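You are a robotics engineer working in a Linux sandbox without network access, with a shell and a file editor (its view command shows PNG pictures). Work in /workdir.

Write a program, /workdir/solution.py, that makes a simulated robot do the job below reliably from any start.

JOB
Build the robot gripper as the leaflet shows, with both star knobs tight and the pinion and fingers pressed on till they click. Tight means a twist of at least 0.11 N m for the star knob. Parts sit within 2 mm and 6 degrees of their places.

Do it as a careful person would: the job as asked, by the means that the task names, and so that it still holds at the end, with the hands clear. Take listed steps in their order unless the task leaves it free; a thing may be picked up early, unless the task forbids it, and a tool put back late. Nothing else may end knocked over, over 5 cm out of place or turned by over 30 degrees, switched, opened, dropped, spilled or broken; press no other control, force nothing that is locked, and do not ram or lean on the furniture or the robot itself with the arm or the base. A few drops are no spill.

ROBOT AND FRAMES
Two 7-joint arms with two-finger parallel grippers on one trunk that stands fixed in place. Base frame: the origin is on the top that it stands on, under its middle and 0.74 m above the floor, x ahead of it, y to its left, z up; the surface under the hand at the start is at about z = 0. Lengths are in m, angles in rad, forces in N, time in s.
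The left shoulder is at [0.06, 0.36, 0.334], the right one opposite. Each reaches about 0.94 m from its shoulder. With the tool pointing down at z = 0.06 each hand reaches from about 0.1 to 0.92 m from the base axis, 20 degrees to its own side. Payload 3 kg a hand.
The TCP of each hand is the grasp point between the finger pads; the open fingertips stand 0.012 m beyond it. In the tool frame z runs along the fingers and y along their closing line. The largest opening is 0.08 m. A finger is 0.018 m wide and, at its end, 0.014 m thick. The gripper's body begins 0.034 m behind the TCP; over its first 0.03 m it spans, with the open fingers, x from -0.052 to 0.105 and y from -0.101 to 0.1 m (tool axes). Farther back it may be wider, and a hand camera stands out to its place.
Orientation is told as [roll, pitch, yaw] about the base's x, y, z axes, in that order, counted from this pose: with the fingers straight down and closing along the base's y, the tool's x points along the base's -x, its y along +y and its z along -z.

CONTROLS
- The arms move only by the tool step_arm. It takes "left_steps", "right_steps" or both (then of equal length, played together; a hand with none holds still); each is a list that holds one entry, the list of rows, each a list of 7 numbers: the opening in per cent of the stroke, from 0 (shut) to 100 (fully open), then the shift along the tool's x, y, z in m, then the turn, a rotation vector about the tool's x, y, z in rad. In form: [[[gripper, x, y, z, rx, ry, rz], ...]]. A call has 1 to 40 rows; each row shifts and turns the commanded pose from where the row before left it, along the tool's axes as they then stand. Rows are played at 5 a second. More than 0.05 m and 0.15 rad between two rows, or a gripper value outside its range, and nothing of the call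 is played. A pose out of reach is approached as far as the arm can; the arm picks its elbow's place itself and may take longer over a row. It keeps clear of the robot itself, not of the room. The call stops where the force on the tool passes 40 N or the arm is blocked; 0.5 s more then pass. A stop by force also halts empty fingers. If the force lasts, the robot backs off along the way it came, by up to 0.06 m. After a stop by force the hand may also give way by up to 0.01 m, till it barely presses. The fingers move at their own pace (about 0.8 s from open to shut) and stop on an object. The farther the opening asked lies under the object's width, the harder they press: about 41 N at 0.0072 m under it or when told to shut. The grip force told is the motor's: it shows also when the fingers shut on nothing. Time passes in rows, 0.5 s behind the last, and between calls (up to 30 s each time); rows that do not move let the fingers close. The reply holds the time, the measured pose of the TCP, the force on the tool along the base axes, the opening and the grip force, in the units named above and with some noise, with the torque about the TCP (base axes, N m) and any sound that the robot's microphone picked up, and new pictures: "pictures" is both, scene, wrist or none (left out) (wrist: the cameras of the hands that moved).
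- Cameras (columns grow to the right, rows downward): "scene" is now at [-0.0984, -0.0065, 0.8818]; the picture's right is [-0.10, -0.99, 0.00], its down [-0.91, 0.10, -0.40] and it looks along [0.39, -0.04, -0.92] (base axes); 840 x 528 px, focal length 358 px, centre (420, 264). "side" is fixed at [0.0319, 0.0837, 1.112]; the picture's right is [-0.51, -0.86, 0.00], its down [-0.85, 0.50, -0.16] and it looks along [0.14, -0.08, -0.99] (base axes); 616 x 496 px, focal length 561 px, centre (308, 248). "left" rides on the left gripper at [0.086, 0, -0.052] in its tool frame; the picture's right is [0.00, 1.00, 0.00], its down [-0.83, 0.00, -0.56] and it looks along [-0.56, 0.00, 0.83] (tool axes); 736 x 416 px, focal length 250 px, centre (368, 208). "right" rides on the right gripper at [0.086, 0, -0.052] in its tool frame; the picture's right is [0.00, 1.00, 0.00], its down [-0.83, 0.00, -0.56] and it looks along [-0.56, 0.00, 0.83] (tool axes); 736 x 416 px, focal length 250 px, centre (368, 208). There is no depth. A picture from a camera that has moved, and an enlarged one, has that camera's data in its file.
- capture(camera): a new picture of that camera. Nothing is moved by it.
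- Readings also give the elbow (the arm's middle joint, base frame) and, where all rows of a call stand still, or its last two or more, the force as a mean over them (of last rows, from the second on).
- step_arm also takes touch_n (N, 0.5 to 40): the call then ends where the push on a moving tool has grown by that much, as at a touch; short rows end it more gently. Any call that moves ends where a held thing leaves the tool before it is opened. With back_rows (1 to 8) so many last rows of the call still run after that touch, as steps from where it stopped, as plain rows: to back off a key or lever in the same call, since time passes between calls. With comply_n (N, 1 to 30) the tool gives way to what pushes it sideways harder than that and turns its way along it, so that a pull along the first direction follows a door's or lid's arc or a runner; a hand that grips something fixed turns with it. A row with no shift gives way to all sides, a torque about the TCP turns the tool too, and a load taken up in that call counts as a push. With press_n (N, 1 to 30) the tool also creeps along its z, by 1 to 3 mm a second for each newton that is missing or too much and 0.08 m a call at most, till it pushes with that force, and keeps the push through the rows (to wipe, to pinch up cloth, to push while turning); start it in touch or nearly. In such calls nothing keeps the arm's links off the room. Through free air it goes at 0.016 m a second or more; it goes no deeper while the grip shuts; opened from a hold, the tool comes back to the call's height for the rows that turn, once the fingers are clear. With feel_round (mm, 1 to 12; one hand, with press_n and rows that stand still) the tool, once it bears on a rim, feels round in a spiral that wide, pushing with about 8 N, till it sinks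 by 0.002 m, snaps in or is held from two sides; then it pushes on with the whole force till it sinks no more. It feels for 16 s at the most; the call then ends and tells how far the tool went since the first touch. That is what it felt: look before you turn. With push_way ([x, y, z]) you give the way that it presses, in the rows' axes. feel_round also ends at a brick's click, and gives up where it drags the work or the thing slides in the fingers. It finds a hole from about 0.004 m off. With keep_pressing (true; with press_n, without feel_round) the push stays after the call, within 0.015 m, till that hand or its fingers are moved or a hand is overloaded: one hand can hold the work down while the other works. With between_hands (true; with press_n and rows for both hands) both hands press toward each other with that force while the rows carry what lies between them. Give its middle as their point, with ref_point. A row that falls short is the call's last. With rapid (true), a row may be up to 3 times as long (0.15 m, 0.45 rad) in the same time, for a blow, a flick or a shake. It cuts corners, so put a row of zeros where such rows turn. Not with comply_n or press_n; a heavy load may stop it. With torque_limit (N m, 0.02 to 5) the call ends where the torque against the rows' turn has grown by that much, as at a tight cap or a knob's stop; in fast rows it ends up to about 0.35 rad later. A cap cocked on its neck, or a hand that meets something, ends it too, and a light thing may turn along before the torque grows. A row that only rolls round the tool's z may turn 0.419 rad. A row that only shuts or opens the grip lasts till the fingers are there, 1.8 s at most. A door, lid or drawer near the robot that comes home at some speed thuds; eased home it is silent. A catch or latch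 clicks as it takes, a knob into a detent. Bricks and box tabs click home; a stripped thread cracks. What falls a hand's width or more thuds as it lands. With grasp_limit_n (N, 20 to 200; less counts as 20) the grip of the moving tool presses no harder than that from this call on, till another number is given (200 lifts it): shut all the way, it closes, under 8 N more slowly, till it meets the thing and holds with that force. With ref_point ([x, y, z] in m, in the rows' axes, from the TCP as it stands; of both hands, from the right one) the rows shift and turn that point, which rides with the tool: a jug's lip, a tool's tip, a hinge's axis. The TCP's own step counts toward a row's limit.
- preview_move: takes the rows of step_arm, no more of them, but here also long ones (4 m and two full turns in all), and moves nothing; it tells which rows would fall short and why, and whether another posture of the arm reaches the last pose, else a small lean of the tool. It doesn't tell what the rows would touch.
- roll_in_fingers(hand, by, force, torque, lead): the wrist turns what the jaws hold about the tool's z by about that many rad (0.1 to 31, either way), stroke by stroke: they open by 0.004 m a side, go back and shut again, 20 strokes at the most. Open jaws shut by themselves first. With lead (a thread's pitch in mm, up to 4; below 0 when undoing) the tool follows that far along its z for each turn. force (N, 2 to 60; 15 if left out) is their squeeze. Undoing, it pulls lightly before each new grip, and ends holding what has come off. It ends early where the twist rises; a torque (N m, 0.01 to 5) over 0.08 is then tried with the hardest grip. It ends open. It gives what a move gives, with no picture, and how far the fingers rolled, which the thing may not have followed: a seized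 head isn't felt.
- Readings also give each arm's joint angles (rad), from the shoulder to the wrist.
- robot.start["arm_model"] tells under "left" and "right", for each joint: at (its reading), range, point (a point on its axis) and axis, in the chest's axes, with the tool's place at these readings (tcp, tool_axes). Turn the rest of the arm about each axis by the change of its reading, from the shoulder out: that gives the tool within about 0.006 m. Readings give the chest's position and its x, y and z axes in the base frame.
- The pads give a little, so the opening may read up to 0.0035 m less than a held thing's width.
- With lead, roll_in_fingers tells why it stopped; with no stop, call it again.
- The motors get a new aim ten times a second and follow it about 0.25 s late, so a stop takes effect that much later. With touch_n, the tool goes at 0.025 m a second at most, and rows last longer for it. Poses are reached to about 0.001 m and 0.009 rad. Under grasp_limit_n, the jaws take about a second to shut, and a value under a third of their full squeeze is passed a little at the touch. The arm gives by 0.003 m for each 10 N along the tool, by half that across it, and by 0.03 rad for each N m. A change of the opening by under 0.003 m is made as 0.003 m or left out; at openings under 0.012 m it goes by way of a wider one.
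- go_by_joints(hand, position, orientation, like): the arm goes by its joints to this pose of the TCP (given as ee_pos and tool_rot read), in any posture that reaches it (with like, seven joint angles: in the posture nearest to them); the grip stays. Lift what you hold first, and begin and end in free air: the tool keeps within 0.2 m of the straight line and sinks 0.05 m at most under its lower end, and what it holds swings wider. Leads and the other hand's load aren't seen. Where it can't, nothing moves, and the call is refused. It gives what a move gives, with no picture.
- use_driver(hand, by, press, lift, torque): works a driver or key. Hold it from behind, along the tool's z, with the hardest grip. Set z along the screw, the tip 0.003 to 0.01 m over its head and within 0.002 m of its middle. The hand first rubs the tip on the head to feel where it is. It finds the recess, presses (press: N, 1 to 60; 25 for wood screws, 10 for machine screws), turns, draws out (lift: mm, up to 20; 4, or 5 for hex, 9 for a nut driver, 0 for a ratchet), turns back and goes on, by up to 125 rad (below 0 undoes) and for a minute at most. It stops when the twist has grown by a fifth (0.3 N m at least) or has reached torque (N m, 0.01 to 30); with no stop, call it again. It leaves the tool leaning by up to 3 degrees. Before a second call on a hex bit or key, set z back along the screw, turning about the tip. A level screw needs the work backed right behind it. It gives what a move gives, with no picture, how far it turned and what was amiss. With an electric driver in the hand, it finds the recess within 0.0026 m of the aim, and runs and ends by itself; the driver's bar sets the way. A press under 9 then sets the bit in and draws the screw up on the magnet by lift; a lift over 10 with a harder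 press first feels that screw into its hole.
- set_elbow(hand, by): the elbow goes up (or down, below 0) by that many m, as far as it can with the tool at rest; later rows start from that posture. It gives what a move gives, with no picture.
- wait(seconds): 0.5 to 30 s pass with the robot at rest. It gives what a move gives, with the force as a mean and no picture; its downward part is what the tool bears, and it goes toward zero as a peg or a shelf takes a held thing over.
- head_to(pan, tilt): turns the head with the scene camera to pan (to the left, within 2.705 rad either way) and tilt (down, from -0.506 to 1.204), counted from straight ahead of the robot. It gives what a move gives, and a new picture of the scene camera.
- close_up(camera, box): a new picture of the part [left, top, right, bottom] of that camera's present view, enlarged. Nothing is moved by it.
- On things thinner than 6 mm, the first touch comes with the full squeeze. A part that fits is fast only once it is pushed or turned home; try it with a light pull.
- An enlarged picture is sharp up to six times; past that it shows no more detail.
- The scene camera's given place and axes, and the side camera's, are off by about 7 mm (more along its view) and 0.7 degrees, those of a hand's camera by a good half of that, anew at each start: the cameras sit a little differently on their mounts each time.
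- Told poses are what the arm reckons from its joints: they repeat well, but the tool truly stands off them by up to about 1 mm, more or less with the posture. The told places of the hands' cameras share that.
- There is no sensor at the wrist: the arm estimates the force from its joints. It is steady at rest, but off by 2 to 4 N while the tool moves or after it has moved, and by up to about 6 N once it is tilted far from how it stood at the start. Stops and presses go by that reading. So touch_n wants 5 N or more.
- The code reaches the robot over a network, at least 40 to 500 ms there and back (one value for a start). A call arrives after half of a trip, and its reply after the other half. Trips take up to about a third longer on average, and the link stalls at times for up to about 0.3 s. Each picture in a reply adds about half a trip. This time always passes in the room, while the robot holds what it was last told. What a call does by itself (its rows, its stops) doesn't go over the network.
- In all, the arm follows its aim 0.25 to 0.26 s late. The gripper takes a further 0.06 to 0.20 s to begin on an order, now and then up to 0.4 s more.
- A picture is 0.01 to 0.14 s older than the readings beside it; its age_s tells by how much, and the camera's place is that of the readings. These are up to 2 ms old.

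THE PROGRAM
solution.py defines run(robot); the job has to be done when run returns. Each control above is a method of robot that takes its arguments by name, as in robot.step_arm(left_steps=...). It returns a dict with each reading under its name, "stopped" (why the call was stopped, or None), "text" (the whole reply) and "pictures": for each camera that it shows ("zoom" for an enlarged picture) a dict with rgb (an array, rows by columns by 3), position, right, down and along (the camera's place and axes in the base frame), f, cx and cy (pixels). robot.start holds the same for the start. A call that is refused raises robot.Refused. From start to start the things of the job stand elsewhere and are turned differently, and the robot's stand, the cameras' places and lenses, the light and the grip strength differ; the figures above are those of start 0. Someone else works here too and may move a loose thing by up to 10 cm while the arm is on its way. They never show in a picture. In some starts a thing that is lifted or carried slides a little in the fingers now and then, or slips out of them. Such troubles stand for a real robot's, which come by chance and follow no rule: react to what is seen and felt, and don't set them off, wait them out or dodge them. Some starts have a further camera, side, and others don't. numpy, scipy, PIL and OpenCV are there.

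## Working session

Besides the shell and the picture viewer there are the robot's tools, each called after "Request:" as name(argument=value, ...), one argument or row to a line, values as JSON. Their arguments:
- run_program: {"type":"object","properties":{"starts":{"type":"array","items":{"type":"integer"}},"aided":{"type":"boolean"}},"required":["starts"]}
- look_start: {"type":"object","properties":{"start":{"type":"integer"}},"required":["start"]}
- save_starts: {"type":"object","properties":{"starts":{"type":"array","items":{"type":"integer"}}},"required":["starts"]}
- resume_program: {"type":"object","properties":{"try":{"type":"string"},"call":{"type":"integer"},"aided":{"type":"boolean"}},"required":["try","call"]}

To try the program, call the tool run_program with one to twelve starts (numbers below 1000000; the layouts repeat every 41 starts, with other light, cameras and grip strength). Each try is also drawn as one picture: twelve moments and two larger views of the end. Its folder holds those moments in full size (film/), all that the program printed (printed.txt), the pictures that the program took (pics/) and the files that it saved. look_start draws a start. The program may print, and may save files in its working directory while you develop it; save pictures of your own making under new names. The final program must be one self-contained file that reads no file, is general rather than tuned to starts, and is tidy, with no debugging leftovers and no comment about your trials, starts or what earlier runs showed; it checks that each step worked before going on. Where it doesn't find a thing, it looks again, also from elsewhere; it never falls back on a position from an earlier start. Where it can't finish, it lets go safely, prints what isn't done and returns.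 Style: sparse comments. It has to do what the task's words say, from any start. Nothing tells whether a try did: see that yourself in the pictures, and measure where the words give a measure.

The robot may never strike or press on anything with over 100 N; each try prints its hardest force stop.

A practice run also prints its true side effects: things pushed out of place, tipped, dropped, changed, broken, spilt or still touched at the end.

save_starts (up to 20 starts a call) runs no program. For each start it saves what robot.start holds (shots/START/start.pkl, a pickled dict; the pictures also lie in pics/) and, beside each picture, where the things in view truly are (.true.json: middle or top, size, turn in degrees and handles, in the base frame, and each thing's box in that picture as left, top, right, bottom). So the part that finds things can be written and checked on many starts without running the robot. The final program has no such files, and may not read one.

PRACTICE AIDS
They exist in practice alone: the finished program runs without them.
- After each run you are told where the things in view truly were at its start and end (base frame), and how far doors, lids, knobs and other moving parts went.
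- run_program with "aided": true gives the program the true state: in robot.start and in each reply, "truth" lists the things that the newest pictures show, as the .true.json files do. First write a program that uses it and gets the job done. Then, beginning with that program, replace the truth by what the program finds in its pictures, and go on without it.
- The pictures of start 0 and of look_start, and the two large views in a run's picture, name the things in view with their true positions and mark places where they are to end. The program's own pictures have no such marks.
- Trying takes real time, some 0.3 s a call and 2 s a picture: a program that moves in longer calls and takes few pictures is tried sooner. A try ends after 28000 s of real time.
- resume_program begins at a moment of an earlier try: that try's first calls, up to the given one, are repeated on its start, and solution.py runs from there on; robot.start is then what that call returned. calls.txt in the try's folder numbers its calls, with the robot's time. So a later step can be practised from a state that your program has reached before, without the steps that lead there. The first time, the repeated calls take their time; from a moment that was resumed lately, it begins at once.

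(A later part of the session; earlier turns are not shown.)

```bash
cd /workdir && cat src/30_kin.py src/35_balls.py src/40_space.py src/50_arm.py src/60_rig.py
```

```text
# ---------------------------------------------------------------- the arms

DH = [(0, 0.334, 0), (0, 0, -PI / 2), (0, 0.316, PI / 2), (0.0825, 0, PI / 2),
      (-0.0825, 0.384, -PI / 2), (0, 0, PI / 2), (0.088, 0, PI / 2)]
FLANGE = {"left": at(z=207.2, yaw=-3 * PI / 4), "right": at(z=207.2, yaw=3 * PI / 4)}
FOOT = {"left": np.array([0.06, 0.36, 0.0]), "right": np.array([0.06, -0.36, 0.0])}
SIGN = {"left": np.array([-1, 1, -1, -1, -1, -1, -1]), "right": np.array([1, 1, 1, -1, 1, -1, 1])}
ZERO = {"left": np.array([0, 0, 0, 0, 0, PI, -PI / 4]), "right": np.array([0, 0, 0, 0, 0, PI, PI / 4])}
LOW = np.array([-2.862, -1.728, -2.862, -3.037, -2.862, 0.018, -2.862])
HIGH = np.array([2.862, 1.728, 2.862, -0.105, 2.862, 3.717, 2.862])


def joint_frame(k, q):
    a, d, alpha = DH[k]
    c, s, ca, sa = np.cos(q), np.sin(q), math.cos(alpha), math.sin(alpha)
    T = np.zeros(np.shape(q) + (4, 4))
    T[..., 0, 0], T[..., 0, 1], T[..., 0, 3] = c, -s, a
    T[..., 1, 0], T[..., 1, 1], T[..., 1, 2], T[..., 1, 3] = s * ca, c * ca, -sa, -sa * d
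    T[..., 2, 0], T[..., 2, 1], T[..., 2, 2], T[..., 2, 3] = s * sa, c * sa, ca, ca * d
    T[..., 3, 3] = 1
    return T


def chain(hand, Q):
    """The frames of links 1 to 7 and of the tool, for postures Q."""
    frames = [pose(FOOT[hand])]
    for k in range(7):
        frames.append(frames[-1] @ joint_frame(k, np.asarray(Q)[..., k]))
    return frames[1:] + [frames[-1] @ FLANGE[hand]]


def postures(hand, T, q7=np.linspace(-2.8, 2.8, 113), margin=0.03):
    """All postures that reach the tool pose T, one family member for each angle of the last joint."""
    T6 = T @ inv(FLANGE[hand]) @ np.linalg.inv(joint_frame(6, q7))
    w = T6[:, :3, 3] - FOOT[hand] - [0, 0, DH[0][1]]
    upper, fore = math.hypot(0.316, 0.0825), math.hypot(0.384, 0.0825)
    with np.errstate(invalid="ignore"):
        q4 = np.arccos((upper ** 2 + fore ** 2 - (w ** 2).sum(1)) / (2 * upper * fore))
        q4 -= PI + math.atan2(0.0825, 0.316) + math.atan2(0.0825, 0.384)
        # The shoulder as seen from links 5 and 6.
        sx = 0.0825 - 0.0825 * np.cos(q4) - 0.316 * np.sin(q4)
        sz = -0.384 - 0.316 * np.cos(q4) + 0.0825 * np.sin(q4)
        v = -np.einsum("nji,nj->ni", T6[:, :3, :3], w)
        q5 = np.arcsin(v[:, 2] / sx)
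    found = []
    for a5 in (q5, wrap(PI - q5)):
        q6 = (np.arctan2(sz, sx * np.cos(a5)) - np.arctan2(v[:, 1], v[:, 0]) + 1) % (2 * PI) - 1
        R3 = (T6[:, :3, :3] @ np.swapaxes(joint_frame(3, q4) @ joint_frame(4, a5) @ joint_frame(5, q6), 1, 2)[:, :3, :3])
        for s in (1, -1):
            q1 = np.arctan2(s * R3[:, 1, 2], s * R3[:, 0, 2])
            q3 = np.arctan2(s * R3[:, 2, 1], -s * R3[:, 2, 0])
            found.append(np.c_[q1, s * np.arccos(np.clip(R3[:, 2, 2], -1, 1)), q3, q4, a5, q6, q7])
    Q = np.vstack(found)
    return Q[((Q > LOW + margin) & (Q < HIGH - margin)).all(1)]


def nearest(hand, T, q):
    """The posture for T that is most like q, in a list that is empty if there is none."""
    family = postures(hand, T)
    return list(family[np.argsort(np.linalg.norm(family - q, axis=1))[:1]])



def beads(n, a, b, r):
    return [(*p, r) for p in np.linspace(a, b, n)]


LINKS = [np.array(b) * MM for b in (
    beads(3, (0, 0, -170), (0, 0, -60), 58) + beads(2, (0, 0, 0), (0, -70, 0), 61),
    beads(2, (0, 0, 0), (0, 0, 70), 61) + beads(3, (0, -60, 0), (0, -170, 0), 59),
    beads(2, (0, 0, -100), (30, 20, -50), 60) + beads(2, (82, 0, 0), (82, 55, 0), 58),
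    beads(2, (0, 0, 0), (0, 0, 55), 58) + beads(2, (-55, 50, 20), (-82, 100, 0), 60),
    beads(2, (0, 0, -225), (0, 35, -185), 57) + beads(4, (0, 72, -145), (0, 92, -50), 38)
    + beads(2, (0, 25, 0), (0, 75, 0), 56),
    beads(2, (0, 0, 5), (44, 8, 8), 53) + beads(2, (88, -12, 0), (88, 36, 0), 48),
    [(0, 0, 75, 48), (42, 42, 82, 32), (-42, -42, 82, 32)])]
LINK_BALLS = {"right": LINKS,
              "left": [b * ([1, 1, -1, 1] if k % 2 else [1, -1, 1, 1]) for k, b in enumerate(LINKS)]}
PALM_BALLS = np.array(beads(11, (0, -84, -52), (0, 84, -52), 19) + beads(8, (0, -80, -76), (0, 80, -76), 24)
                      + beads(6, (0, -74, -98), (0, 74, -98), 29)
                      + [(-36, 0, -62, 22), (92, 0, -70, 23), (62, 0, -92, 22), (38, 0, -104, 22)]) * MM
JAW_BALLS = np.array([(x, y, 8, 4) for x in (-5.3, 0, 5.3) for y in (3.8, 10.2)]
                     + [(-2.5, 7.5, 0, 7.5), (2.5, 7.5, 0, 7.5), (0, 15, -11, 9.5), (0, 19, -25, 11)]) * MM
BASE_BALLS = np.array([(0, 0, 20, 72), (0, 0, 85, 62), (-55, 0, 50, 80), (-100, 35, 20, 60), (-100, -35, 20, 60)]) * MM


def carried(T, balls):
    """Balls (x, y, z, r) that ride with the frames T, in the base frame."""
    P = balls[:, :3] @ np.swapaxes(T[..., :3, :3], -1, -2) + T[..., None, :3, 3]
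    return np.concatenate([P, np.broadcast_to(balls[:, 3:], P.shape[:-1] + (1,))], -1)


def hand_balls(opening):
    jaw = JAW_BALLS + [0, opening / 2, 0, 0]
    return np.vstack([PALM_BALLS, jaw, jaw * [1, -1, 1, 1]])


def arm_balls(hand, Q, tool):
    return [carried(F, b) for F, b in zip(chain(hand, Q), LINK_BALLS[hand] + [tool])]


# ---------------------------------------------------------------- keeping clear

def box(T, x0, x1, y0, y1, z0, z1):
    """A box in the frame T, as its own frame and half its size."""
    low, high = np.array([x0, y0, z0]) * MM, np.array([x1, y1, z1]) * MM
    return T @ pose((low + high) / 2), (high - low) / 2


def filling(boxes):
    """Balls that cover these boxes."""
    balls = []
    for T, half in boxes:
        r = max(half.min(), 5 * MM)
        axes = [np.linspace(-1, 1, math.ceil(1.5 * max(h - r, 0) / r) + 1) * max(h - r, 0) for h in half]
        balls += [(*put(T, p), 1.2 * r) for p in itertools.product(*axes)]
    return np.array(balls).reshape(-1, 4)


def clearance(boxes, P):
    """The distance from the points P to the nearest box."""
    return np.min([np.linalg.norm(np.maximum(np.abs(put(inv(T), P)) - half, 0), axis=-1) for T, half in boxes], 0)


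def ball_gap(A, B):
    d = (A[..., :3] ** 2).sum(-1)[..., None] + (B[..., :3] ** 2).sum(-1)[..., None, :]
    d -= 2 * A[..., :3] @ np.swapaxes(B[..., :3], -1, -2)
    return (np.sqrt(np.maximum(d, 0)) - A[..., 3:] - B[..., None, :, 3]).min((-1, -2))


def strain(hand, Q):
    """How awkward the postures Q are."""
    slack = np.minimum(Q - LOW, HIGH - Q)
    return (0.25 * Q[..., 2] ** 2 + 0.2 * Q[..., 4] ** 2 + 0.1 * Q[..., 0] ** 2 + 0.01 * Q[..., 6] ** 2
            + (np.maximum(0.35 - slack, 0) ** 2).sum(-1) * 8 + np.maximum(Q[..., 3] + 0.9, 0) ** 2 * 6)


class Space:
    """The room around one arm whose tool fills the given balls."""

    def __init__(self, hand, tool, boxes, balls):
        self.hand, self.tool, self.balls = hand, tool, balls
        frames = np.array([inv(T) for T, _ in boxes])
        self.axes, self.origin = frames[:, :3, :3].reshape(-1, 3), frames[:, :3, 3].ravel()
        self.half = np.concatenate([half for _, half in boxes])
        self.base = carried(pose(FOOT[hand]), BASE_BALLS)

    def gap(self, B):
        q = (np.abs(B[..., :3] @ self.axes.T + self.origin) - self.half).reshape(B.shape[:-1] + (-1, 3))
        gap = (np.sqrt((np.maximum(q, 0) ** 2).sum(-1).min(-1)) - B[..., 3]).min(-1)
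        floor = (B[..., 2] - B[..., 3]).min(-1) + 0.5 * MM
        return np.where(floor < 0, floor, np.minimum(gap, ball_gap(B, self.balls)))

    def tool_room(self, poses):
        B = carried(np.asarray(poses), self.tool)
        return np.minimum(self.gap(B), ball_gap(B, self.base) - 10 * MM)

    def arm_room(self, Q):
        links = arm_balls(self.hand, Q, self.tool)
        wrist = np.concatenate(links[4:], -2)
        column = np.concatenate([np.broadcast_to(self.base, Q.shape[:-1] + self.base.shape), links[0], links[1]], -2)
        own = np.minimum(ball_gap(wrist, column) - 10 * MM, ball_gap(links[7], links[4][..., :5, :]))
        return np.minimum(own, self.gap(np.concatenate(links[1:7], -2) + [0, 0, 0, 10 * MM]))

    def room(self, Q):
        return np.minimum(self.arm_room(Q), self.tool_room(chain(self.hand, Q)[7]))

    def stance(self, poses):
        """The cost and first posture of the best way to pass through these tool poses, or None."""
        families = [postures(self.hand, T, margin=0.05) for T in poses]
        if not all(len(f) for f in families):
            return None
        order = np.argsort(strain(self.hand, families[-1]))
        for some in (order[:12], order[12::3]):
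            steps = [families[-1][some]]
            cost = np.zeros(len(some))
            for family in families[-2::-1]:
                d = np.linalg.norm(steps[-1][:, None] - family, axis=2)
                cost += np.where(d.min(1) < 0.8, 0, np.inf)
                steps.append(family[d.argmin(1)])
            Q = np.array(steps)
            if len(some):
                room = self.arm_room(Q).min(0)
                cost += strain(self.hand, Q).max(0) + np.where(room > 0, np.maximum(1 - room / 0.03, 0) ** 2, np.inf)
                if cost.min() < np.inf:
                    return float(cost.min()), Q[-1, cost.argmin()]
        return None

    def lane(self, T, back):
        """The cost and first posture of a straight move that ends at T and begins that far back, or None."""
        path = [pose(back * k) @ T for k in np.linspace(1, 0, 6)]
        room = self.tool_room(path).min()
        stance = room > MM and self.stance([path[0], path[-1]])
        return (stance[0] + 2 * max(1 - room / 0.015, 0) ** 2, stance[1]) if stance else None

    def hubs(self, ends):
        """Postures to pass by: spread over the table with the tool down, and around both ends."""
        rng = np.random.default_rng(0)
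        folds = [(-0.75, -2.75), (-0.3, -2.5), (0.1, -2.3), (-0.45, -2.15), (0.15, -1.8), (-0.9, -2.4)]
        nodes = [(q1, q2, 0, q4, 0, q2 - q4, q7) for q1 in np.arange(-2, 2.1, 0.5) for q2, q4 in folds
                 for q7 in (ends[0][6], ends[1][6], (ends[0][6] + ends[1][6]) / 2)]
        for q in ends:
            T = chain(self.hand, q)[7]
            for shift in [(0, 0, 0.05), (0, 0, 0.12), (0, 0, 0.22), (0.1, 0, 0.05), (-0.1, 0, 0.1), (0.15, 0, 0.15)]:
                nodes += nearest(self.hand, pose(shift) @ T, q)
            nodes += list(q + rng.normal(0, 0.25, (25, 7)))
        Q = np.clip(nodes, LOW + 0.05, HIGH - 0.05)
        return Q[(self.room(Q) > 0.02) & (chain(self.hand, Q)[7][:, 2, 3] > 0.1)]

    def route(self, q0, q1):
        """Postures to go by from q0 to q1 with room to spare, or None."""
        room = np.minimum(self.room(np.array([q0, q1])) - MM, 0.015)

        def passable(a, b):
            Q = np.linspace(a, b, 3 + int(np.abs(a - b) @ [30, 30, 25, 25, 15, 12, 8]))
            near = [np.linalg.norm(Q - q, axis=1) for q in (q0, q1)]
            need = np.minimum(0.015, np.minimum(room[0] + 0.03 * near[0], room[1] + 0.03 * near[1]))
            height = chain(self.hand, Q)[7][:, 2, 3]
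            return (height.min() > min(height[0], height[-1], 0.1) - 0.02
                    and all((self.room(Q[k::4]) > need[k::4]).all() for k in (2, 0, 1, 3) if k < len(Q)))

        if passable(q0, q1):
            return [q1]
        nodes = np.vstack([q0, q1, self.hubs((q0, q1))])
        places = chain(self.hand, nodes)[7][:, :3, 3]
        cost = 0.3 + cdist(nodes * [1, 1, 1, 1, 0.6, 0.6, 0.3], nodes * [1, 1, 1, 1, 0.6, 0.6, 0.3]) + 2 * cdist(places, places)
        cost[0, 1] = cost[1, 0] = np.inf
        known = set()
        for _ in range(700):
            before = dijkstra(cost, indices=1, return_predecessors=True)[1]
            if before[0] < 0:
                break
            path = [0]
            while path[-1] != 1:
                path.append(before[path[-1]])
            for a, b in zip(path, path[1:]):
                if (a, b) not in known and not passable(nodes[a], nodes[b]):
                    cost[a, b] = cost[b, a] = np.inf
                    break
                known.add((a, b))
            else:
                return list(nodes[path[1:]])
        return None


# ---------------------------------------------------------------- driving an arm

class Trouble(Exception):
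    """A step did not go as it should."""


class Lost(Trouble):
    """A part is not where it should be; it was last near that place."""

    def __init__(self, message, kind, place):
        super().__init__(message)
        self.kind, self.place = kind, place


class Link:
    """The robot and its latest readings."""

    def __init__(self, robot):
        self.robot, self.now, self.clicks = robot, robot.start, 0

    def call(self, control, **arguments):
        try:
            reply = getattr(self.robot, control)(**arguments)
        except self.robot.Refused as refusal:
            note("REFUSED", control, str(refusal))  #DEV
            raise Trouble(f"{control} was refused ({refusal})") from None
        if "left_ee_pos" in reply:
            self.now = reply
        heard = [line for line in reply["text"].splitlines() if line.startswith("heard")]
        self.clicks += any("snap" in line or "click" in line for line in heard)
        trace(control, arguments, reply)  #DEV
        return reply

    def zoom(self, camera, corner, size):
        return self.call("close_up", camera=camera, box=[*corner.tolist(), *(corner + size).tolist()])["pictures"]["zoom"]


class Arm:
    def __init__(self, link, hand):
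        self.link, self.hand = link, hand
        self.opening, self.mount, self.calibrated = self.width, np.zeros(6), False
        self.load, self.hold, self.grip, self.gripped, self.aim = None, None, None, 0.0, self.T
        picture = link.now["pictures"].get(hand) or link.call("capture", camera=hand)["pictures"][hand]
        self.lens = View(picture)
        self.camera = inv(self.T) @ self.lens.told

    def read(self, name):
        return np.array(self.link.now[f"{self.hand}_{name}"], float)

    @property
    def T(self):
        return pose(self.read("ee_pos"), Rotation.from_euler("xyz", self.read("tool_rot")).as_matrix() @ DOWN)

    @property
    def q(self):
        return SIGN[self.hand] * self.read("joint angles") + ZERO[self.hand]

    @property
    def width(self):
        return float(self.read("grip_width"))

    def mind_load(self, reply):
        if self.load and self.opening == 0 and ("left the tool" in (reply["stopped"] or "") or self.width < self.gripped / 2):
            kind, self.load = self.load.kind, None
            raise Lost(f"the {kind} slipped out of the {self.hand} hand", kind, self.T[:3, 3] * [1, 1, 0])
        return reply

    def play(self, poses, **options):
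        """Plays one row for each of these poses, and keeps track of the commanded pose."""
        for k in range(0, len(poses), 40):
            path = [self.aim] + poses[k:k + 40]
            rows = [[min(self.opening / 0.08, 1) * 100, *offset(a, b).tolist()] for a, b in zip(path, path[1:])]
            reply = self.link.call("step_arm", **{f"{self.hand}_steps": [rows]}, **options)
            self.aim = self.T if reply["stopped"] or "press_n" in options else path[-1]
            note("   rows", len(rows), "miss", np.round(offset(path[-1], self.T) * 1000, 1), "F", self.read("contact_force"), "w", self.width)  #DEV
            if self.mind_load(reply)["stopped"]:
                break
        return reply

    def line(self, A, B, pace):
        d = offset(A, B)
        n = max(1, math.ceil(max(dist(d[:3]) / pace, dist(d[3:]) / min(5 * pace, 0.14))))
        return [nudge(A, d * k / n) for k in range(1, n + 1)]

    def glide(self, T, pace=0.025, **options):
        """A straight move, at that pace in m a row."""
        return self.play(self.line(self.aim, T, pace), **options)

    def settle(self, T, pace=0.015, **options):
        """A straight move whose last row is large enough to get past the arm's dead band."""
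        near = nudge(lifted(T, 1.5 * MM), (0, 0, 0, 0, 0, 0.012))
        return self.play(self.line(self.aim, near, pace) + [near, T], **options)

    def jaws(self, opening):
        self.opening = opening = min(opening, 0.08)
        for _ in range(4):
            if abs(self.width - opening) < 3 * MM:
                return
            self.play([self.aim] * 2)
        raise Trouble(f"the {self.hand} jaws don't open")

    def shut(self, width):
        """Shuts the jaws, and tells whether they hold something of that width."""
        self.opening, before = 0.0, 1.0
        for _ in range(3):
            self.play([self.aim] * 2)
            if self.width < width + 2.5 * MM or self.width > before - MM:
                break
            before = self.width
        self.gripped = self.width
        return -3.6 * MM < self.width - width < 2.5 * MM

    def rise(self, height):
        self.aim = self.T
        self.glide(lifted(self.aim, height))

    def swing(self, q):
        T = chain(self.hand, q)[7]
        reply = self.link.call("go_by_joints", hand=self.hand, position=T[:3, 3].tolist(),
                               orientation=Rotation.from_matrix(T[:3, :3] @ DOWN).as_euler("xyz").tolist(),
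                               like=((q - ZERO[self.hand]) * SIGN[self.hand]).tolist())
        self.aim = self.T if reply["stopped"] else T
        note("   swing", self.hand, np.round(q, 2), "miss", np.round(np.abs(self.q - q).max(), 3), np.round(dist(self.T[:3, 3], T[:3, 3]) * 1000, 1), reply["stopped"] or "")  #DEV
        return self.mind_load(reply)

    def screens(self):
        """The jaws and what they hold."""
        jaws = [(JAW, self.T @ pose(R=rz(a)) @ pose((0, self.width / 2, 0))) for a in (0, PI)]
        return jaws + ([(self.load.shape, self.T @ self.hold)] if self.load else [])

    def wide(self):
        return View(self.link.call("capture", camera=self.hand)["pictures"][self.hand], self.mount, self.T, self.screens())

    def look(self, points, margin=0.004, screens=()):
        """An enlarged picture of these points."""
        lens = self.lens
        lens.told = self.T @ self.camera
        lens.remount(self.mount)
        uv = np.clip(lens.project(points), 0, lens.size)
        extent = uv.max(0) - uv.min(0) + 2 * margin * lens.scale(np.mean(points, 0))
        size = np.round(lens.size * np.clip((extent / lens.size).max(), 1 / 6, 1)).astype(int)
        corner = np.clip((uv.max(0) + uv.min(0) - size) / 2, 0, lens.size - size).astype(int)
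        return View(self.link.zoom(self.hand, corner, size), self.mount, self.T, self.screens() + list(screens))


# ---------------------------------------------------------------- the table and the two arms

PARKED = {hand: np.array([0.7 * s, -0.45, 0, -2.35, 0, 1.4, -0.8 * s]) for hand, s in zip(HANDS, (1, -1))}
MAST = [box(at(), -110, 80, -50, 50, 0, 115), box(at(), -160, 22, -40, 40, 115, 1000)]
FENCES = [box(at(), 735, 1200, -1500, 1500, 0, 1200), box(at(), -600, 800, 790, 1200, 0, 1200)]


class Thing:
    """A part of the kit. Its source is the wide picture that showed it, till it has been seen from close by."""

    def __init__(self, kind, T, merit=1.0, source=None):
        self.kind, self.shape, self.T, self.merit, self.source = kind, SHAPES[kind], T, merit, source
        self.members = [(kind, np.eye(4))]

    def boxes(self, T=None):
        T = self.T if T is None else T
        return [box(T @ seat, *b) for kind, seat in self.members for b in BULK[kind]]

    def points(self, T=None):
        corners = list(itertools.product(*zip(self.shape.low, self.shape.high)))
        return put(self.T if T is None else T, corners)

    @property
    def middle(self):
        return put(self.T, self.shape.middle)

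    @property
    def upright(self):
        return self.T[2, 2] > 0.98

    @property
    def spin(self):
        """How far to look for its heading."""
        return 0 if self.kind == "spacer" and self.upright else 0.06

    def set_member(self, n, kind, seat):
        self.members[n:n + 1] = [(kind, seat)]
        self.shape = merged([(SHAPES[k], S) for k, S in self.members])


class Clutter:
    kind = "clutter"

    def __init__(self, T, size, source=None):
        self.T, self.size, self.source = T, np.array(size), source

    def boxes(self):
        return [(lifted(self.T, self.size[2] / 2), self.size / 2)]


class Rig:
    def __init__(self, robot):
        self.link = Link(robot)
        self.arms = [Arm(self.link, hand) for hand in HANDS]
        self.things, self.bulky, self.clutter = [], [], []

    def other(self, arm):
        return self.arms[arm is self.arms[0]]

    def everything(self, skip=()):
        return [t for t in self.things + self.bulky + self.clutter if t not in skip]

    def space(self, arm, opening, skip=(), beside=None, load=np.zeros((0, 4))):
        """The room for an arm with that opening and load, beside the other arm's balls (parked, if not given)."""
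        other = self.other(arm).hand
        beside = arm_balls(other, PARKED[other], hand_balls(0.08)) if beside is None else beside
        balls = np.vstack(beside + [carried(pose(FOOT[other]), BASE_BALLS)]) + [0, 0, 0, 8 * MM]
        boxes = MAST + FENCES + [b for t in self.everything(skip) for b in t.boxes()]
        return Space(arm.hand, np.vstack([hand_balls(min(opening, 0.08)), load]), boxes, balls)

    def travel(self, arm, q):
        other = self.other(arm)
        load = filling(arm.load.boxes(arm.hold) if arm.load else [])
        route = self.space(arm, arm.width, (), arm_balls(other.hand, other.q, hand_balls(other.width)), load).route(arm.q, q)
        if route is None:
            raise Trouble(f"the {arm.hand} arm finds no free way")
        for via in route:
            pieces = math.ceil((np.abs(via - arm.q) / [1.0, 1.0, 1.2, 1.2, 1.6, 1.6, 6]).max())
            for step in np.linspace(arm.q, via, pieces + 1)[1:]:
                if arm.swing(step)["stopped"]:
                    raise Trouble(f"the {arm.hand} arm was stopped on its way")
                if dist(arm.q, step) > 0.4:
                    raise Trouble(f"the {arm.hand} arm took another posture")

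    def park(self, arm):
        if dist(arm.q, PARKED[arm.hand]) > 0.2:
            self.travel(arm, PARKED[arm.hand])

    def engage(self, arm, q):
        self.park(self.other(arm))
        self.travel(arm, q)

    def effort(self, arm, q):
        """The cost of bringing an arm to that posture."""
        other = self.other(arm)
        return 0.12 * dist(arm.q, q) + 0.3 * (dist(other.q, PARKED[other.hand]) > 0.2)

    def viewpoints(self, arm, P, height, yaws=np.arange(12) * PI / 6):
        """(cost, posture, heading) for upright poses of the hand from which its camera sees P."""
        space, found = self.space(arm, arm.width), []
        for yaw in yaws:
            T = pose(P + UP * height, rz(yaw) @ DOWN) @ pose((0.35 * height - 0.07, 0, 0))
            stance = space.tool_room(T) > 0.02 and space.stance([T])
            if stance:
                found.append((*stance, yaw))
        return found
```

```bash
cd /workdir && cat src/65_scout.py src/70_handling.py dev/hooks.py build.py
```

```text
# ---------------------------------------------------------------- looking for things

CELLS = np.array(list(itertools.product(np.arange(-0.04, 0.66, 0.02), np.arange(-0.9, 0.62, 0.02), [0.01])))
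SURE = 0.33


def overlap(a, b, margin):
    return clearance(b.boxes(), a.boxes()[0][0][:3, 3]) < margin


class Scout(Rig):
    def __init__(self, robot):
        super().__init__(robot)
        self.tone, self.decoys, self.body = None, [], None

    def head_view(self, pan=0.0):
        return View(self.link.call("head_to", pan=pan, tilt=1.2)["pictures"]["scene"])

    def survey(self):
        """Clears the view, then finds the kit and all that stands around it."""
        self.things, self.bulky, self.clutter = [], [], [Clutter(at(600), (0.44, 2.4, 0.29))]
        for arm in self.arms:
            arm.glide(pose((-0.04, 0, max(0.36 - arm.T[2, 3], 0))) @ arm.T)
        for arm in self.arms:
            self.park(arm)
        views = {"scene": self.head_view(), **{arm.hand: arm.wide() for arm in self.arms}}
        self.tone, self.clutter = table_tone(views["scene"]), []
        masks = {view: colours(view, self.tone) for view in views.values()}
        seen = [(score, thing, view) for view in masks for score, thing in bulky_things(view, masks[view])]
        for score, thing, view in sorted(seen, key=lambda s: -s[0]):
            if all(dist(thing.T[:2, 3], t.T[:2, 3]) > (0.4 if t.kind == thing.kind else 0.15) for t in self.bulky):
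                thing.refit(view, masks[view])
                self.bulky.append(thing)
                note("bulky", thing.kind, view.tool is None, round(score, 2), thing.T[:2, 3], round(math.degrees(heading(thing.T))))  #DEV
        cells = CELLS
        for camera, view in views.items():
            cells = self.scan(camera, view, cells, SHAPES)
        for view in masks:
            self.map_clutter(view, masks[view])

    def map_clutter(self, view, masks):
        known = self.everything()
        for patch, P in islands(view, ~masks["wood"], masks["wood"], 100 * MM ** 2, 0.02, 0.6):
            outline = view.ground(cv2.findNonZero(patch)[:, 0], 0.008)[:, :2]
            middle, size, angle = cv2.minAreaRect(outline.astype(np.float32))
            steep = dist(P[:2], view.eye[:2]) < 1.2 * view.eye[2]
            if steep and max(size) < 0.17 and min(size) > 0.008 and masks["odd"][patch > 0].mean() > 0.3:
                thing = Clutter(pose((*middle, 0), rz(math.radians(angle))), (*size, min(0.8 * min(size), 0.06)), view)
                if not any(overlap(thing, t, 0.005 if t.source is view else 0.02) for t in known):
                    self.clutter.append(thing)

    def scan(self, camera, view, cells, kinds):
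        """Looks closely at those cells of the table that a wide picture shows, and gives back the others."""
        masks = colours(view, self.tone)
        px = float(view.scale(view.ground(view.size / 2)))
        table = masks["wood"].astype(np.uint8)
        for patch, _ in islands(view, ~masks["wood"], masks["wood"], 0, 0.02, 0.5):
            table |= cv2.dilate(patch, disc(2))
        self.record(view, view, [k for k in kinds if SHAPES[k].radius * px > 22])
        uv = view.project(cells)
        facing = unit(view.eye - cells)
        todo = view.shows(uv, 6) & (sample(table, uv) > 0) & (facing[:, 2] > 0.62) & (facing @ view.T[:3, 2] < -0.3)
        done = np.zeros(len(cells), bool)
        size = np.round(view.size * np.clip(0.75 * MM * px, 1 / 6, 0.6)).astype(int)
        corners = np.array(list(itertools.product(*(np.linspace(0, n, 25).astype(int) for n in view.size - size))))
        rim = np.minimum(0.025 * px, size / 8)
        inside = (np.abs(uv - (corners + size / 2)[:, None]) < size / 2 - rim).all(2)
        while (inside @ (todo & ~done).astype(int)).max() > min(25, len(cells) // 20):
            best = (inside @ (todo & ~done).astype(int)).argmax()
            picture = self.link.zoom(camera, corners[best], size)
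            self.record(View(picture, offset(view.told, view.T), view.tool, view.screens), view, kinds)
            done |= inside[best] & todo
        return cells[~done]

    def record(self, view, source, kinds):
        masks = colours(view, self.tone)
        for kind in kinds:
            rivals = self.loose(kind)
            shape = self.body.shape if kind == "body" and self.body and len(self.body.members) > 1 else None
            for merit, T in spot(view, masks, kind, shape):
                if kind in ("pinion", "knob") and T[2, 2] < -0.98:
                    T = T @ pose(R=turn((PI, 0, 0)))
                T = grounded(SHAPES[kind], T, RESTS[kind][0][2, 3])
                thing = Thing(kind, T, merit - 0.15 * (kind == "spacer" and T[2, 2] < 0.9), source)
                twins = [t for t in rivals if dist(t.middle, thing.middle) < 0.02 + thing.shape.radius / 2][:1]
                rivals = [t for t in rivals if t not in twins]
                twins += [t for t in self.things if t.kind != kind and (overlap(thing, t, 0.004) or overlap(t, thing, 0.004))]
                refuted = any(k == kind and dist(P, thing.middle) < 0.02 for k, P in self.decoys)
                beaten = any(t.merit + 0.15 * (t.kind == kind and t.source is not source) > thing.merit for t in twins)
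                if thing.merit > SURE and not refuted and not beaten:
                    note("  seen", kind, round(thing.merit, 2), thing.middle, "up", T[2, :3], round(math.degrees(heading(T))))  #DEV
                    self.things = [t for t in self.things if t not in twins] + [thing]
                    self.clutter = [c for c in self.clutter if not (c.source and overlap(c, thing, 0.005))]

    def loose(self, kind):
        return [t for t in self.things if t.kind == kind]

    def hover(self, P, height, count):
        """Yields an arm each time that its camera is over P, seeing it from another side."""
        options = [(c + self.effort(a, q) + 2 * (not a.calibrated), a, q, yaw)
                   for a in self.arms for c, q, yaw in self.viewpoints(a, P, height)]
        for _ in range(count):
            if options:
                _, arm, q, yaw = min(options, key=lambda o: o[0])
                options = [o for o in options if abs(wrap(o[3] - yaw)) > 1.8]
                self.engage(arm, q)
                if not arm.load:
                    arm.jaws(0.08)
                yield arm

    def lookouts(self, near):
        """Yields (camera, wide picture, cells to scan) from one place after another, beginning near that place."""
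        def around(P):
            return CELLS[np.linalg.norm(CELLS - P, axis=1) < 0.2]

        for arm in self.hover(near, 0.24, 2) if near is not None else ():
            yield arm.hand, arm.wide(), around(near)
        for arm in self.arms:
            self.park(arm)
        for pan in (0.9, -0.9) if near is None else ():
            yield "scene", self.head_view(pan), around(np.zeros(3))
        yield "scene", self.head_view(), CELLS
        for arm in self.arms:
            yield arm.hand, arm.wide(), CELLS
        places = [(0.12, 0.12), (0.12, -0.12), (0.4, 0.2), (0.4, -0.2), (0.3, -0.6), (0.3, 0.5), (0.1, -0.65)]
        for P in [t.middle * [1, 1, 0] for t in [self.body] if t] + [np.array([*p, 0]) for p in places]:
            for arm in self.hover(P, 0.24, 2):
                yield arm.hand, arm.wide(), around(P)

    def search(self, kind, near=None):
        """Looks about until it sees a part of that kind that it didn't know of."""
        before = len(self.loose(kind))
        say("search", kind, near)  #DEV
        for camera, view, cells in self.lookouts(near):
            self.scan(camera, view, cells, [kind])
            if len(self.loose(kind)) > before:
                return
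        raise Trouble(f"no {kind} is to be seen")

    def identify(self, arm, thing):
        """Measures a thing from close by, and gives the picture."""
        view = arm.look(thing.points(), 0.028 if thing.source else 0.012)
        masks = colours(view, self.tone)
        T, quality = slide(view, thing.shape, thing.T, 0.012 if thing.source else 0.006, thing.spin)
        fits = [(quality * (1.1 if thing.upright else 1), T)]
        if quality < 0.3 or thing is not self.body:
            fits += spot(view, masks, thing.kind, thing.shape if len(thing.members) > 1 else None)
        others = [t.middle for t in self.loose(thing.kind) if t is not thing]
        merit, T = max((f for f in fits if all(dist(put(f[1], thing.shape.middle), P) > 0.015 for P in others)),
                       key=lambda f: f[0], default=(0, T))
        snap("see_" + thing.kind, view, [(thing.shape, T)])  #DEV
        note("identify", thing.kind, arm.hand, [round(f[0], 2) for f in fits], mm(put(T, thing.shape.middle) - thing.middle), "up", T[2, :3], "z", mm(T[2, 3]))  #DEV
        if merit < (0.2 if thing is self.body else 0.27):
            self.things.remove(thing)
            if thing.merit < 0.5:
                self.decoys.append((thing.kind, thing.middle))
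            raise Lost(f"the {thing.kind} isn't where it was", thing.kind, thing.middle * [1, 1, 0] if thing.merit > 0.5 else None)
        self.correct(thing.source, (put(T, thing.shape.middle) - thing.middle) * [1, 1, 0])
        thing.T, thing.merit, thing.source = T, 1.0, None
        return view

    def correct(self, source, error):
        """What one picture showed is off by about the same amount all over."""
        if source and dist(error) < source.slack:
            source.slack = 0.012
            for thing in self.everything():
                if thing.source is source:
                    thing.T = pose(error) @ thing.T

    def glance(self, arm, clutter=False):
        """Measures the leaflet or carton next to a hand anew and, if asked, maps what else lies there."""
        near = [t for t in self.bulky if clearance(t.boxes(), arm.T[:3, 3] - UP * 0.02) < 0.14]
        if arm.calibrated and (near or clutter):
            view = arm.wide()
            masks = colours(view, self.tone)
            for thing in near:
                thing.refit(view, masks)
            if clutter:
                self.map_clutter(view, masks)

    def calibrate(self, arm):
        """Finds how the hand's camera sits, from four views of the body."""
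        if arm.calibrated:
            return
        body, views = self.body, []
        arm.jaws(0.08)
        sets = list(itertools.combinations(self.viewpoints(arm, body.middle, 0.11), 4))
        if not sets:
            raise Trouble(f"the {arm.hand} hand can't get over the body")
        best = min(sets, key=lambda s: sum(o[0] for o in s) + 2 * abs(sum(np.exp(1j * o[2]) for o in s)))
        for _, q, _ in sorted(best, key=lambda o: o[1][6], reverse=bool(arm.q[6] > 0)):
            self.engage(arm, q)
            views.append(arm.look(body.points(), 0.012) if views else self.identify(arm, body))
        result = hand_eye(views, body.shape, lifted(body.T, -body.T[2, 3]))
        if result is None:
            raise Trouble("the views of the body don't agree")
        (arm.mount, body.T), arm.calibrated = result, True


# ---------------------------------------------------------------- taking parts up and setting them down

RISE = 0.07
HOME = np.array([0.33, 0.0, 0.0])
Grip = namedtuple("Grip", "T width cost put rest", defaults=(0.0, np.eye(4), np.eye(4)))
Pick = namedtuple("Pick", "cost arm thing T grip q")

# The point, closing line and width for turning a part over or moving it aside.
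PINCHES = {"body": [((x, 0, 35), Y, 56) for x in (0, 25, -25)], "cover": [((x, 0, 10), Y, 56) for x in (0, 30, -30)],
           "servo": [((0, 0, 24), Y, 20), ((0, 0, 27), X, 54)], "pinion": [((0, 0, 4), rz(PI / 16) @ Y, 26.2)],
           "rack": [((0, 0, 9), X, 72), ((30, 0, 31), X, 9), ((30, 0, 31), Y, 7)], "spacer": [((0, 0, 13.5), Y, 12)],
           "knob": [((0, 0, 8.6), X, 21), ((0, 0, 8.6), Y, 18.4)], "finger": [((0, 0, 42), Y, 14), ((0, 0, 42), X, 8)],
           "tip": [((0, 0, 14), X, 14.7), ((0, 0, 14), Y, 20.6)]}


def pad_height(T, width):
    """How high the jaws' lowest corner is over the table."""
    return put(T, list(itertools.product((-9.3 * MM, 9.3 * MM), (-width / 2 - 0.02, width / 2 + 0.02), [12.3 * MM])))[:, 2].min()


def regrips(kind, T):
    """Grips by which a part that lies as in T can be set down the same way up, or more upright."""
    shape, up, found = SHAPES[kind], T[2, :3], []
    for (point, axis, width), rest in itertools.product(PINCHES[kind], RESTS[kind][kind == "cover":]):
        goal = rest[2, :3]
        plain = up @ goal > 0.98
        if max(abs(axis @ up), abs(axis @ goal)) > 0.3 or not (plain or goal[2] > up[2] + 0.5) or up @ goal < -0.5:
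            continue
        rest = pose(-put(rest, shape.middle) * [1, 1, 0]) @ rest
        ways = itertools.product((0, -25, 25, -45, 45), [0]) if plain else itertools.product(range(-55, 56, 4), (0, 6, 12))
        for (tilt, short), y in itertools.product(np.radians(list(ways)), (axis, -axis)):
            z = -turn(y * tilt) @ unit(up - y * (y @ up))
            G = pose(np.array(point) * MM, np.c_[np.cross(y, z), y, z])
            leaning = grounded(shape, rest @ pose(R=turn(y * short * np.sign(np.cross(up, goal) @ y))))
            for S in (T, leaning):
                G[:3, 3] += unit(S[2, :3] - y * (y @ S[2, :3])) * max(1.5 * MM - pad_height(S @ G, width * MM), 0)
            balls = carried(np.array([T @ G, leaning @ G]), PALM_BALLS)
            room = (balls[..., 2] - balls[..., 3]).min()
            if room > 2 * MM:
                cost = abs(tilt) * plain + 6 * short + max(1 - room / 0.01, 0) + abs(point[0]) / 100 + abs(axis @ X) * 0.3
                found.append(Grip(G, width * MM, cost, leaning, rest))
    return found


class Handler(Scout):
    def picks(self, thing, T, choices):
        """The ways to take the thing from the pose T by these (cost, arm, grip), the best first."""
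        spins, spaces, found = SPINS.get(thing.kind, 1) if abs(T[2, 2]) > 0.98 else 1, {}, []
        T = lifted(T, max(-put(T, thing.shape.corners)[:, 2].min(), 0))
        for cost, arm, grip in choices:
            if (arm, grip.width) not in spaces:
                spaces[arm, grip.width] = self.space(arm, grip.width + 12 * MM, [thing])
            for S in (T @ at(yaw=2 * PI * k / spins) for k in range(spins)):
                G = lifted(S @ grip.T, max(MM - pad_height(S @ grip.T, grip.width), 0))
                lane = spaces[arm, grip.width].lane(G, UP * RISE)
                if lane:
                    found.append(Pick(cost + grip.cost + lane[0] + self.effort(arm, lane[1]), arm, thing, S,
                                      grip._replace(T=inv(S) @ G), lane[1]))
        return sorted(found, key=lambda p: p.cost)

    def crowding(self, thing, places):
        """What it costs to have the thing at these (x, y, heading), among the other things."""
        long = thing.kind in ("body", "cover")
        ways = np.c_[np.cos(places[:, 2]), np.sin(places[:, 2]), 0 * places[:, 2]]
        spine = (places * [1, 1, 0] + UP * 0.01)[:, None] + ways[:, None] * np.linspace(-0.05, 0.05, 5)[:, None] * long
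        cost = np.zeros(len(places))
        for other in self.everything([thing]):
            gap = clearance(other.boxes(), spine).min(1) - (0.032 if long else thing.shape.radius)
            reach = 0.11 if other.kind in ("body", "finger", "leaflet", "carton") else 0.06
            cost += np.where(gap > 0.012, 2 * np.maximum(1 - gap / reach, 0) ** 2, np.inf)
        return cost

    def free_places(self, thing):
        """(cost, frame) for some free places on the table."""
        places = np.array(list(itertools.product(np.arange(0.2, 0.47, 0.02), np.arange(-0.4, 0.41, 0.02),
                                                 np.arange(12) * PI / 6)))
        away = np.linalg.norm(places[:, :2] - HOME[:2], axis=1)
        if thing.kind == "body":
            cost = 60 * away ** 2 + 0.6 * np.cos(places[:, 2]) ** 2
        else:
            cost = 4 * away ** 2 + np.linalg.norm(places[:, :2] - thing.middle[:2], axis=1)
        cost += self.crowding(thing, places)
        found = []
        while len(found) < 72 and cost.min() < np.inf:
            x, y, yaw = places[cost.argmin()]
            found.append((cost.min(), pose((x, y, 0), rz(yaw))))
            cost[(np.abs(places - (x, y, yaw)) < (0.07, 0.07, 0.1)).all(1)] = np.inf
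        return found

    def berths(self, arm, thing, grip, places):
        """(cost, frame, posture) for those places at which a thing in that grip can be set down."""
        space = self.space(arm, grip.width + 12 * MM, [thing])
        lanes = [(cost, F, space.lane(self.landing(F, grip, grip.T), UP * RISE)) for cost, F in places]
        return [(cost + lane[0], F, lane[1]) for cost, F, lane in lanes if lane]

    @staticmethod
    def landing(frame, grip, G):
        T = frame @ grip.put @ G
        return lifted(T, max(MM - pad_height(T, grip.width), 0))

    def plan_shift(self, thing, prospect):
        """The best (pick, frame, posture) to move a thing to a pose whose prospect is not None."""
        picks = self.picks(thing, thing.T, [(0, arm, grip) for arm in self.arms for grip in regrips(thing.kind, thing.T)])
        places, options, plans, prospects = self.free_places(thing), [], [], {}
        for arm, rises in itertools.product(self.arms, (True, False)):
            fitting = [p for p in picks if p.arm is arm and (p.grip.rest[2, 2] > thing.T[2, 2] + 0.3) == rises]
            for pick in fitting[:4 if rises else 2]:
                options += [(pick.cost + cost + 0.12 * dist(pick.q, q) + 3 * (1 - pick.grip.rest[2, 2]), pick, F, q)
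                            for cost, F, q in self.berths(arm, thing, pick.grip, places)]
        for cost, pick, F, q in sorted(options, key=lambda o: o[0]):
            key = (F @ pick.grip.rest).tobytes()
            if key not in prospects:
                prospects[key] = prospect(F @ pick.grip.rest)
            if prospects[key] is not None:
                plans.append((cost + prospects[key], pick, F, q))
            if len(plans) > 4 or len(prospects) > 40:
                break
        note("  shift", thing.kind, len(picks), len(options), len(prospects), [round(p[0], 1) for p in plans])  #DEV
        return min(plans, key=lambda p: p[0])[1:] if plans else None

    def shift(self, thing, prospect):
        """Turns or moves a thing, and tells whether it found a way to try."""
        plan = self.plan_shift(thing, prospect)
        if plan and self.take(plan[0]):
            self.put_down(plan[0].arm, plan[0].grip, *plan[1:])
        return bool(plan)

    def take(self, pick):
        """Goes over a thing and takes it, unless a close look shows that the pick doesn't suit it."""
        arm, thing = pick.arm, pick.thing
        self.calibrate(arm)
        arm.jaws(pick.grip.width + 12 * MM)
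        self.engage(arm, pick.q)
        steep = self.identify(arm, thing)
        self.glance(arm)
        for again in self.picks(thing, thing.T, [(0, arm, pick.grip)]) if thing.T[2, :3] @ pick.T[2, :3] > 0.98 else ():
            way = offset(arm.T, lifted(again.T @ again.grip.T, RISE))
            if dist(way[:3]) < 0.04 and dist(way[3:]) < 0.6 and dist(again.q, arm.q) < 1.2:
                thing.T = again.T
                self.grasp(arm, thing, again.grip, steep)
                return True
        return False

    def grasp(self, arm, thing, grip, steep):
        goal = thing.T @ grip.T
        top = lifted(goal, RISE - 0.01)
        arm.play(arm.line(arm.aim, top, 0.02) + arm.line(top, goal, 0.005), touch_n=12)
        if dist(arm.T[:3, 3], goal[:3, 3]) > 3 * MM:
            raise Trouble(f"something is in the way next to the {thing.kind}")
        low = arm.look(thing.points(), 0.004)
        thing.T, _ = triangulate(steep, low, thing.shape, thing.T, thing.spin)
        snap("low_" + thing.kind, low, [(thing.shape, thing.T)])  #DEV
        aside = ((thing.T @ grip.T)[:3, 3] - arm.T[:3, 3]) * [1, 1, 0]
        if dist(aside) > 1.5 * MM:
            arm.glide(pose(aside) @ arm.aim, 0.005)
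        if not arm.shut(grip.width):
            raise Trouble(f"the jaws didn't get hold of the {thing.kind}")
        view = arm.look(thing.points(), 0.004)
        T, quality = slide(view, thing.shape, thing.T, 0.0025, thing.spin, sink=0)
        snap("shut_" + thing.kind, view, [(thing.shape, T)])  #DEV
        note("  shut", thing.kind, arm.width, round(quality, 2), mm(offset(thing.T, T)), "hold", mm(offset(inv(grip.T), inv(arm.T) @ T)))  #DEV
        if thing.kind == "cover" and T[2, 3] > 6 * MM:
            self.clutter.append(Clutter(lifted(T, -T[2, 3]), (0.072, 0.072, 0.012)))
        self.things.remove(thing)
        arm.load, arm.hold, arm.grip = thing, inv(arm.T) @ (T if quality > 0.15 else thing.T), grip
        arm.glide(lifted(arm.aim, RISE))

    def has_slid(self, arm):
        """Whether a picture shows the held part elsewhere in the jaws than it was."""
        shape = merged([(arm.load.shape, arm.hold)])
        view = arm.look(arm.load.points(arm.T @ arm.hold), 0.006)
        view.screens.pop()
        _, still = refine([view], shape, arm.T, np.full(6, 1e-6))
        T, moved = locate(view, shape, arm.T, (0.003, 0, 0.006, 0, 0.12, 0), (0.003, 0.0005, 0.006, 0.003, 0.12, 0.01))
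        before, after = (view.project(put(S, shape.P)) for S in (arm.T, T))
        slip = np.linalg.norm(after - before, axis=1).mean() / view.scale(put(T, shape.middle))
        snap("held_" + arm.load.kind, view, [(shape, T)])  #DEV
        note("  held", arm.load.kind, round(still, 2), round(moved, 2), mm(slip), mm(offset(arm.T, T)), "w", arm.width)  #DEV
        return moved > still + 0.05 and slip > 0.6 * MM

    def let_go(self, arm, spare):
        width, arm.load, arm.aim = arm.grip.width, None, arm.T
        arm.jaws(width + spare)

    def put_down(self, arm, grip, frame, q):
        thing = arm.load
        self.engage(arm, q)
        goal = self.landing(frame, grip, inv(arm.hold))
        top, near = lifted(goal, RISE - 0.01), lifted(goal, 8 * MM)
        if not arm.play(arm.line(arm.aim, top, 0.02) + arm.line(top, near, 0.005), touch_n=10)["stopped"]:
            arm.glide(lifted(goal, -2 * MM), 0.001, touch_n=6)
        note("  put", thing.kind, mm(offset(goal, arm.T)), "height", mm(arm.T[2, 3] - goal[2, 3]), arm.read("contact_force"))  #DEV
        if arm.T[2, 3] - goal[2, 3] > 0.012:
            self.clutter.append(Clutter(frame, (0.04, 0.04, 0.03)))
            raise Trouble(f"something is in the way under the {thing.kind}")
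        thing.T = frame @ grip.rest
        self.things.append(thing)
        self.let_go(arm, 12 * MM)
        arm.rise(RISE)

    def put_aside(self, arm):
        """Sets what an arm holds on a free place."""
        arm.load.T = arm.T @ arm.hold
        berths = self.berths(arm, arm.load, arm.grip, self.free_places(arm.load))
        if not berths:
            raise Trouble(f"there is no free place for the {arm.load.kind}")
        _, frame, q = min(berths, key=lambda b: b[0] + self.effort(arm, b[2]))
        self.put_down(arm, arm.grip, frame, q)


import os, pickle, time as _time, json as _json
np.set_printoptions(precision=3, suppress=True, linewidth=200)
_LOG = open("log.txt", "w") if not os.path.exists("/workdir/dev/OFFLINE_" + str(os.getpid())) else None
_S = {"calls": 0, "t": 0.0, "pic": 0, "cap": 1000, "truth": []}


def note(*a):
    line = " ".join(str(x) for x in a)
    if _LOG:
        _LOG.write(f"[{_S['calls']} t{_S['t']:.0f}] {line}\n"); _LOG.flush()


def say(*a):
    note(*a); print(f"[{_S['calls']}]", *a)


def trace(control, arguments, reply):
    _S["calls"] += 1
    if _S["calls"] > _S["cap"]: raise SystemError("too many calls")
    _S["t"] = reply.get("time", _S["t"])
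    if reply.get("truth"): _S["truth"] = reply["truth"]
    if control not in ("close_up", "capture"):
        extra = [l for l in reply["text"].splitlines() if not l.startswith(("left_", "right_", "time", "chest", "head pan", "left joints", "right joints"))]
        extra = " | ".join(extra)
        if extra.strip(): note("      >", control, {k: v for k, v in arguments.items() if not k.endswith("steps") and k not in ("like", "position", "orientation")}, extra[:500])


def snap(name, view, items):
    im = view.rgb[..., ::-1].copy()
    for k, (shape, T) in enumerate(items):
        idx, uv, n, w = view.edges(shape, T, margin=0)
        for p in uv[::2]:
            cv2.circle(im, (int(round(p[0] * 16)), int(round(p[1] * 16))), 12, [(0, 255, 0), (255, 0, 255), (255, 255, 0), (0, 255, 255)][k % 4], -1, cv2.LINE_AA, 4)
    if view.tool is not None: im = im[::-1, ::-1]
    cv2.imwrite(f"s{_S['calls']:04d}_{name}.jpg", im, [cv2.IMWRITE_JPEG_QUALITY, 90])
    pickle.dump(dict(told=view.told, T=view.T, f=view.f, c=view.c, tool=view.tool, poses=[T for _, T in items]), open(f"s{_S['calls']:04d}_{name}.pkl", "wb"))
VERBOSE = False


def mm(x): return np.round(np.asarray(x) * 1000, 1)
"""build.py [final] [extra files]: concatenates src into solution.py"""
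import glob, sys
final = 'final' in sys.argv
text = ''.join(open(f).read() for f in sorted(glob.glob('/workdir/src/[0-9]*.py')))
if final:
    text = ''.join(l for l in text.splitlines(True) if '#DEV' not in l)
else:
    text += open('/workdir/dev/hooks.py').read()
    for f in sys.argv[1:]:
        text += '\n\n' + open(f).read()
compile(text, 'solution.py', 'exec')
open('/workdir/solution.py', 'w').write(text)
print(len(text.splitlines()), 'lines')
```

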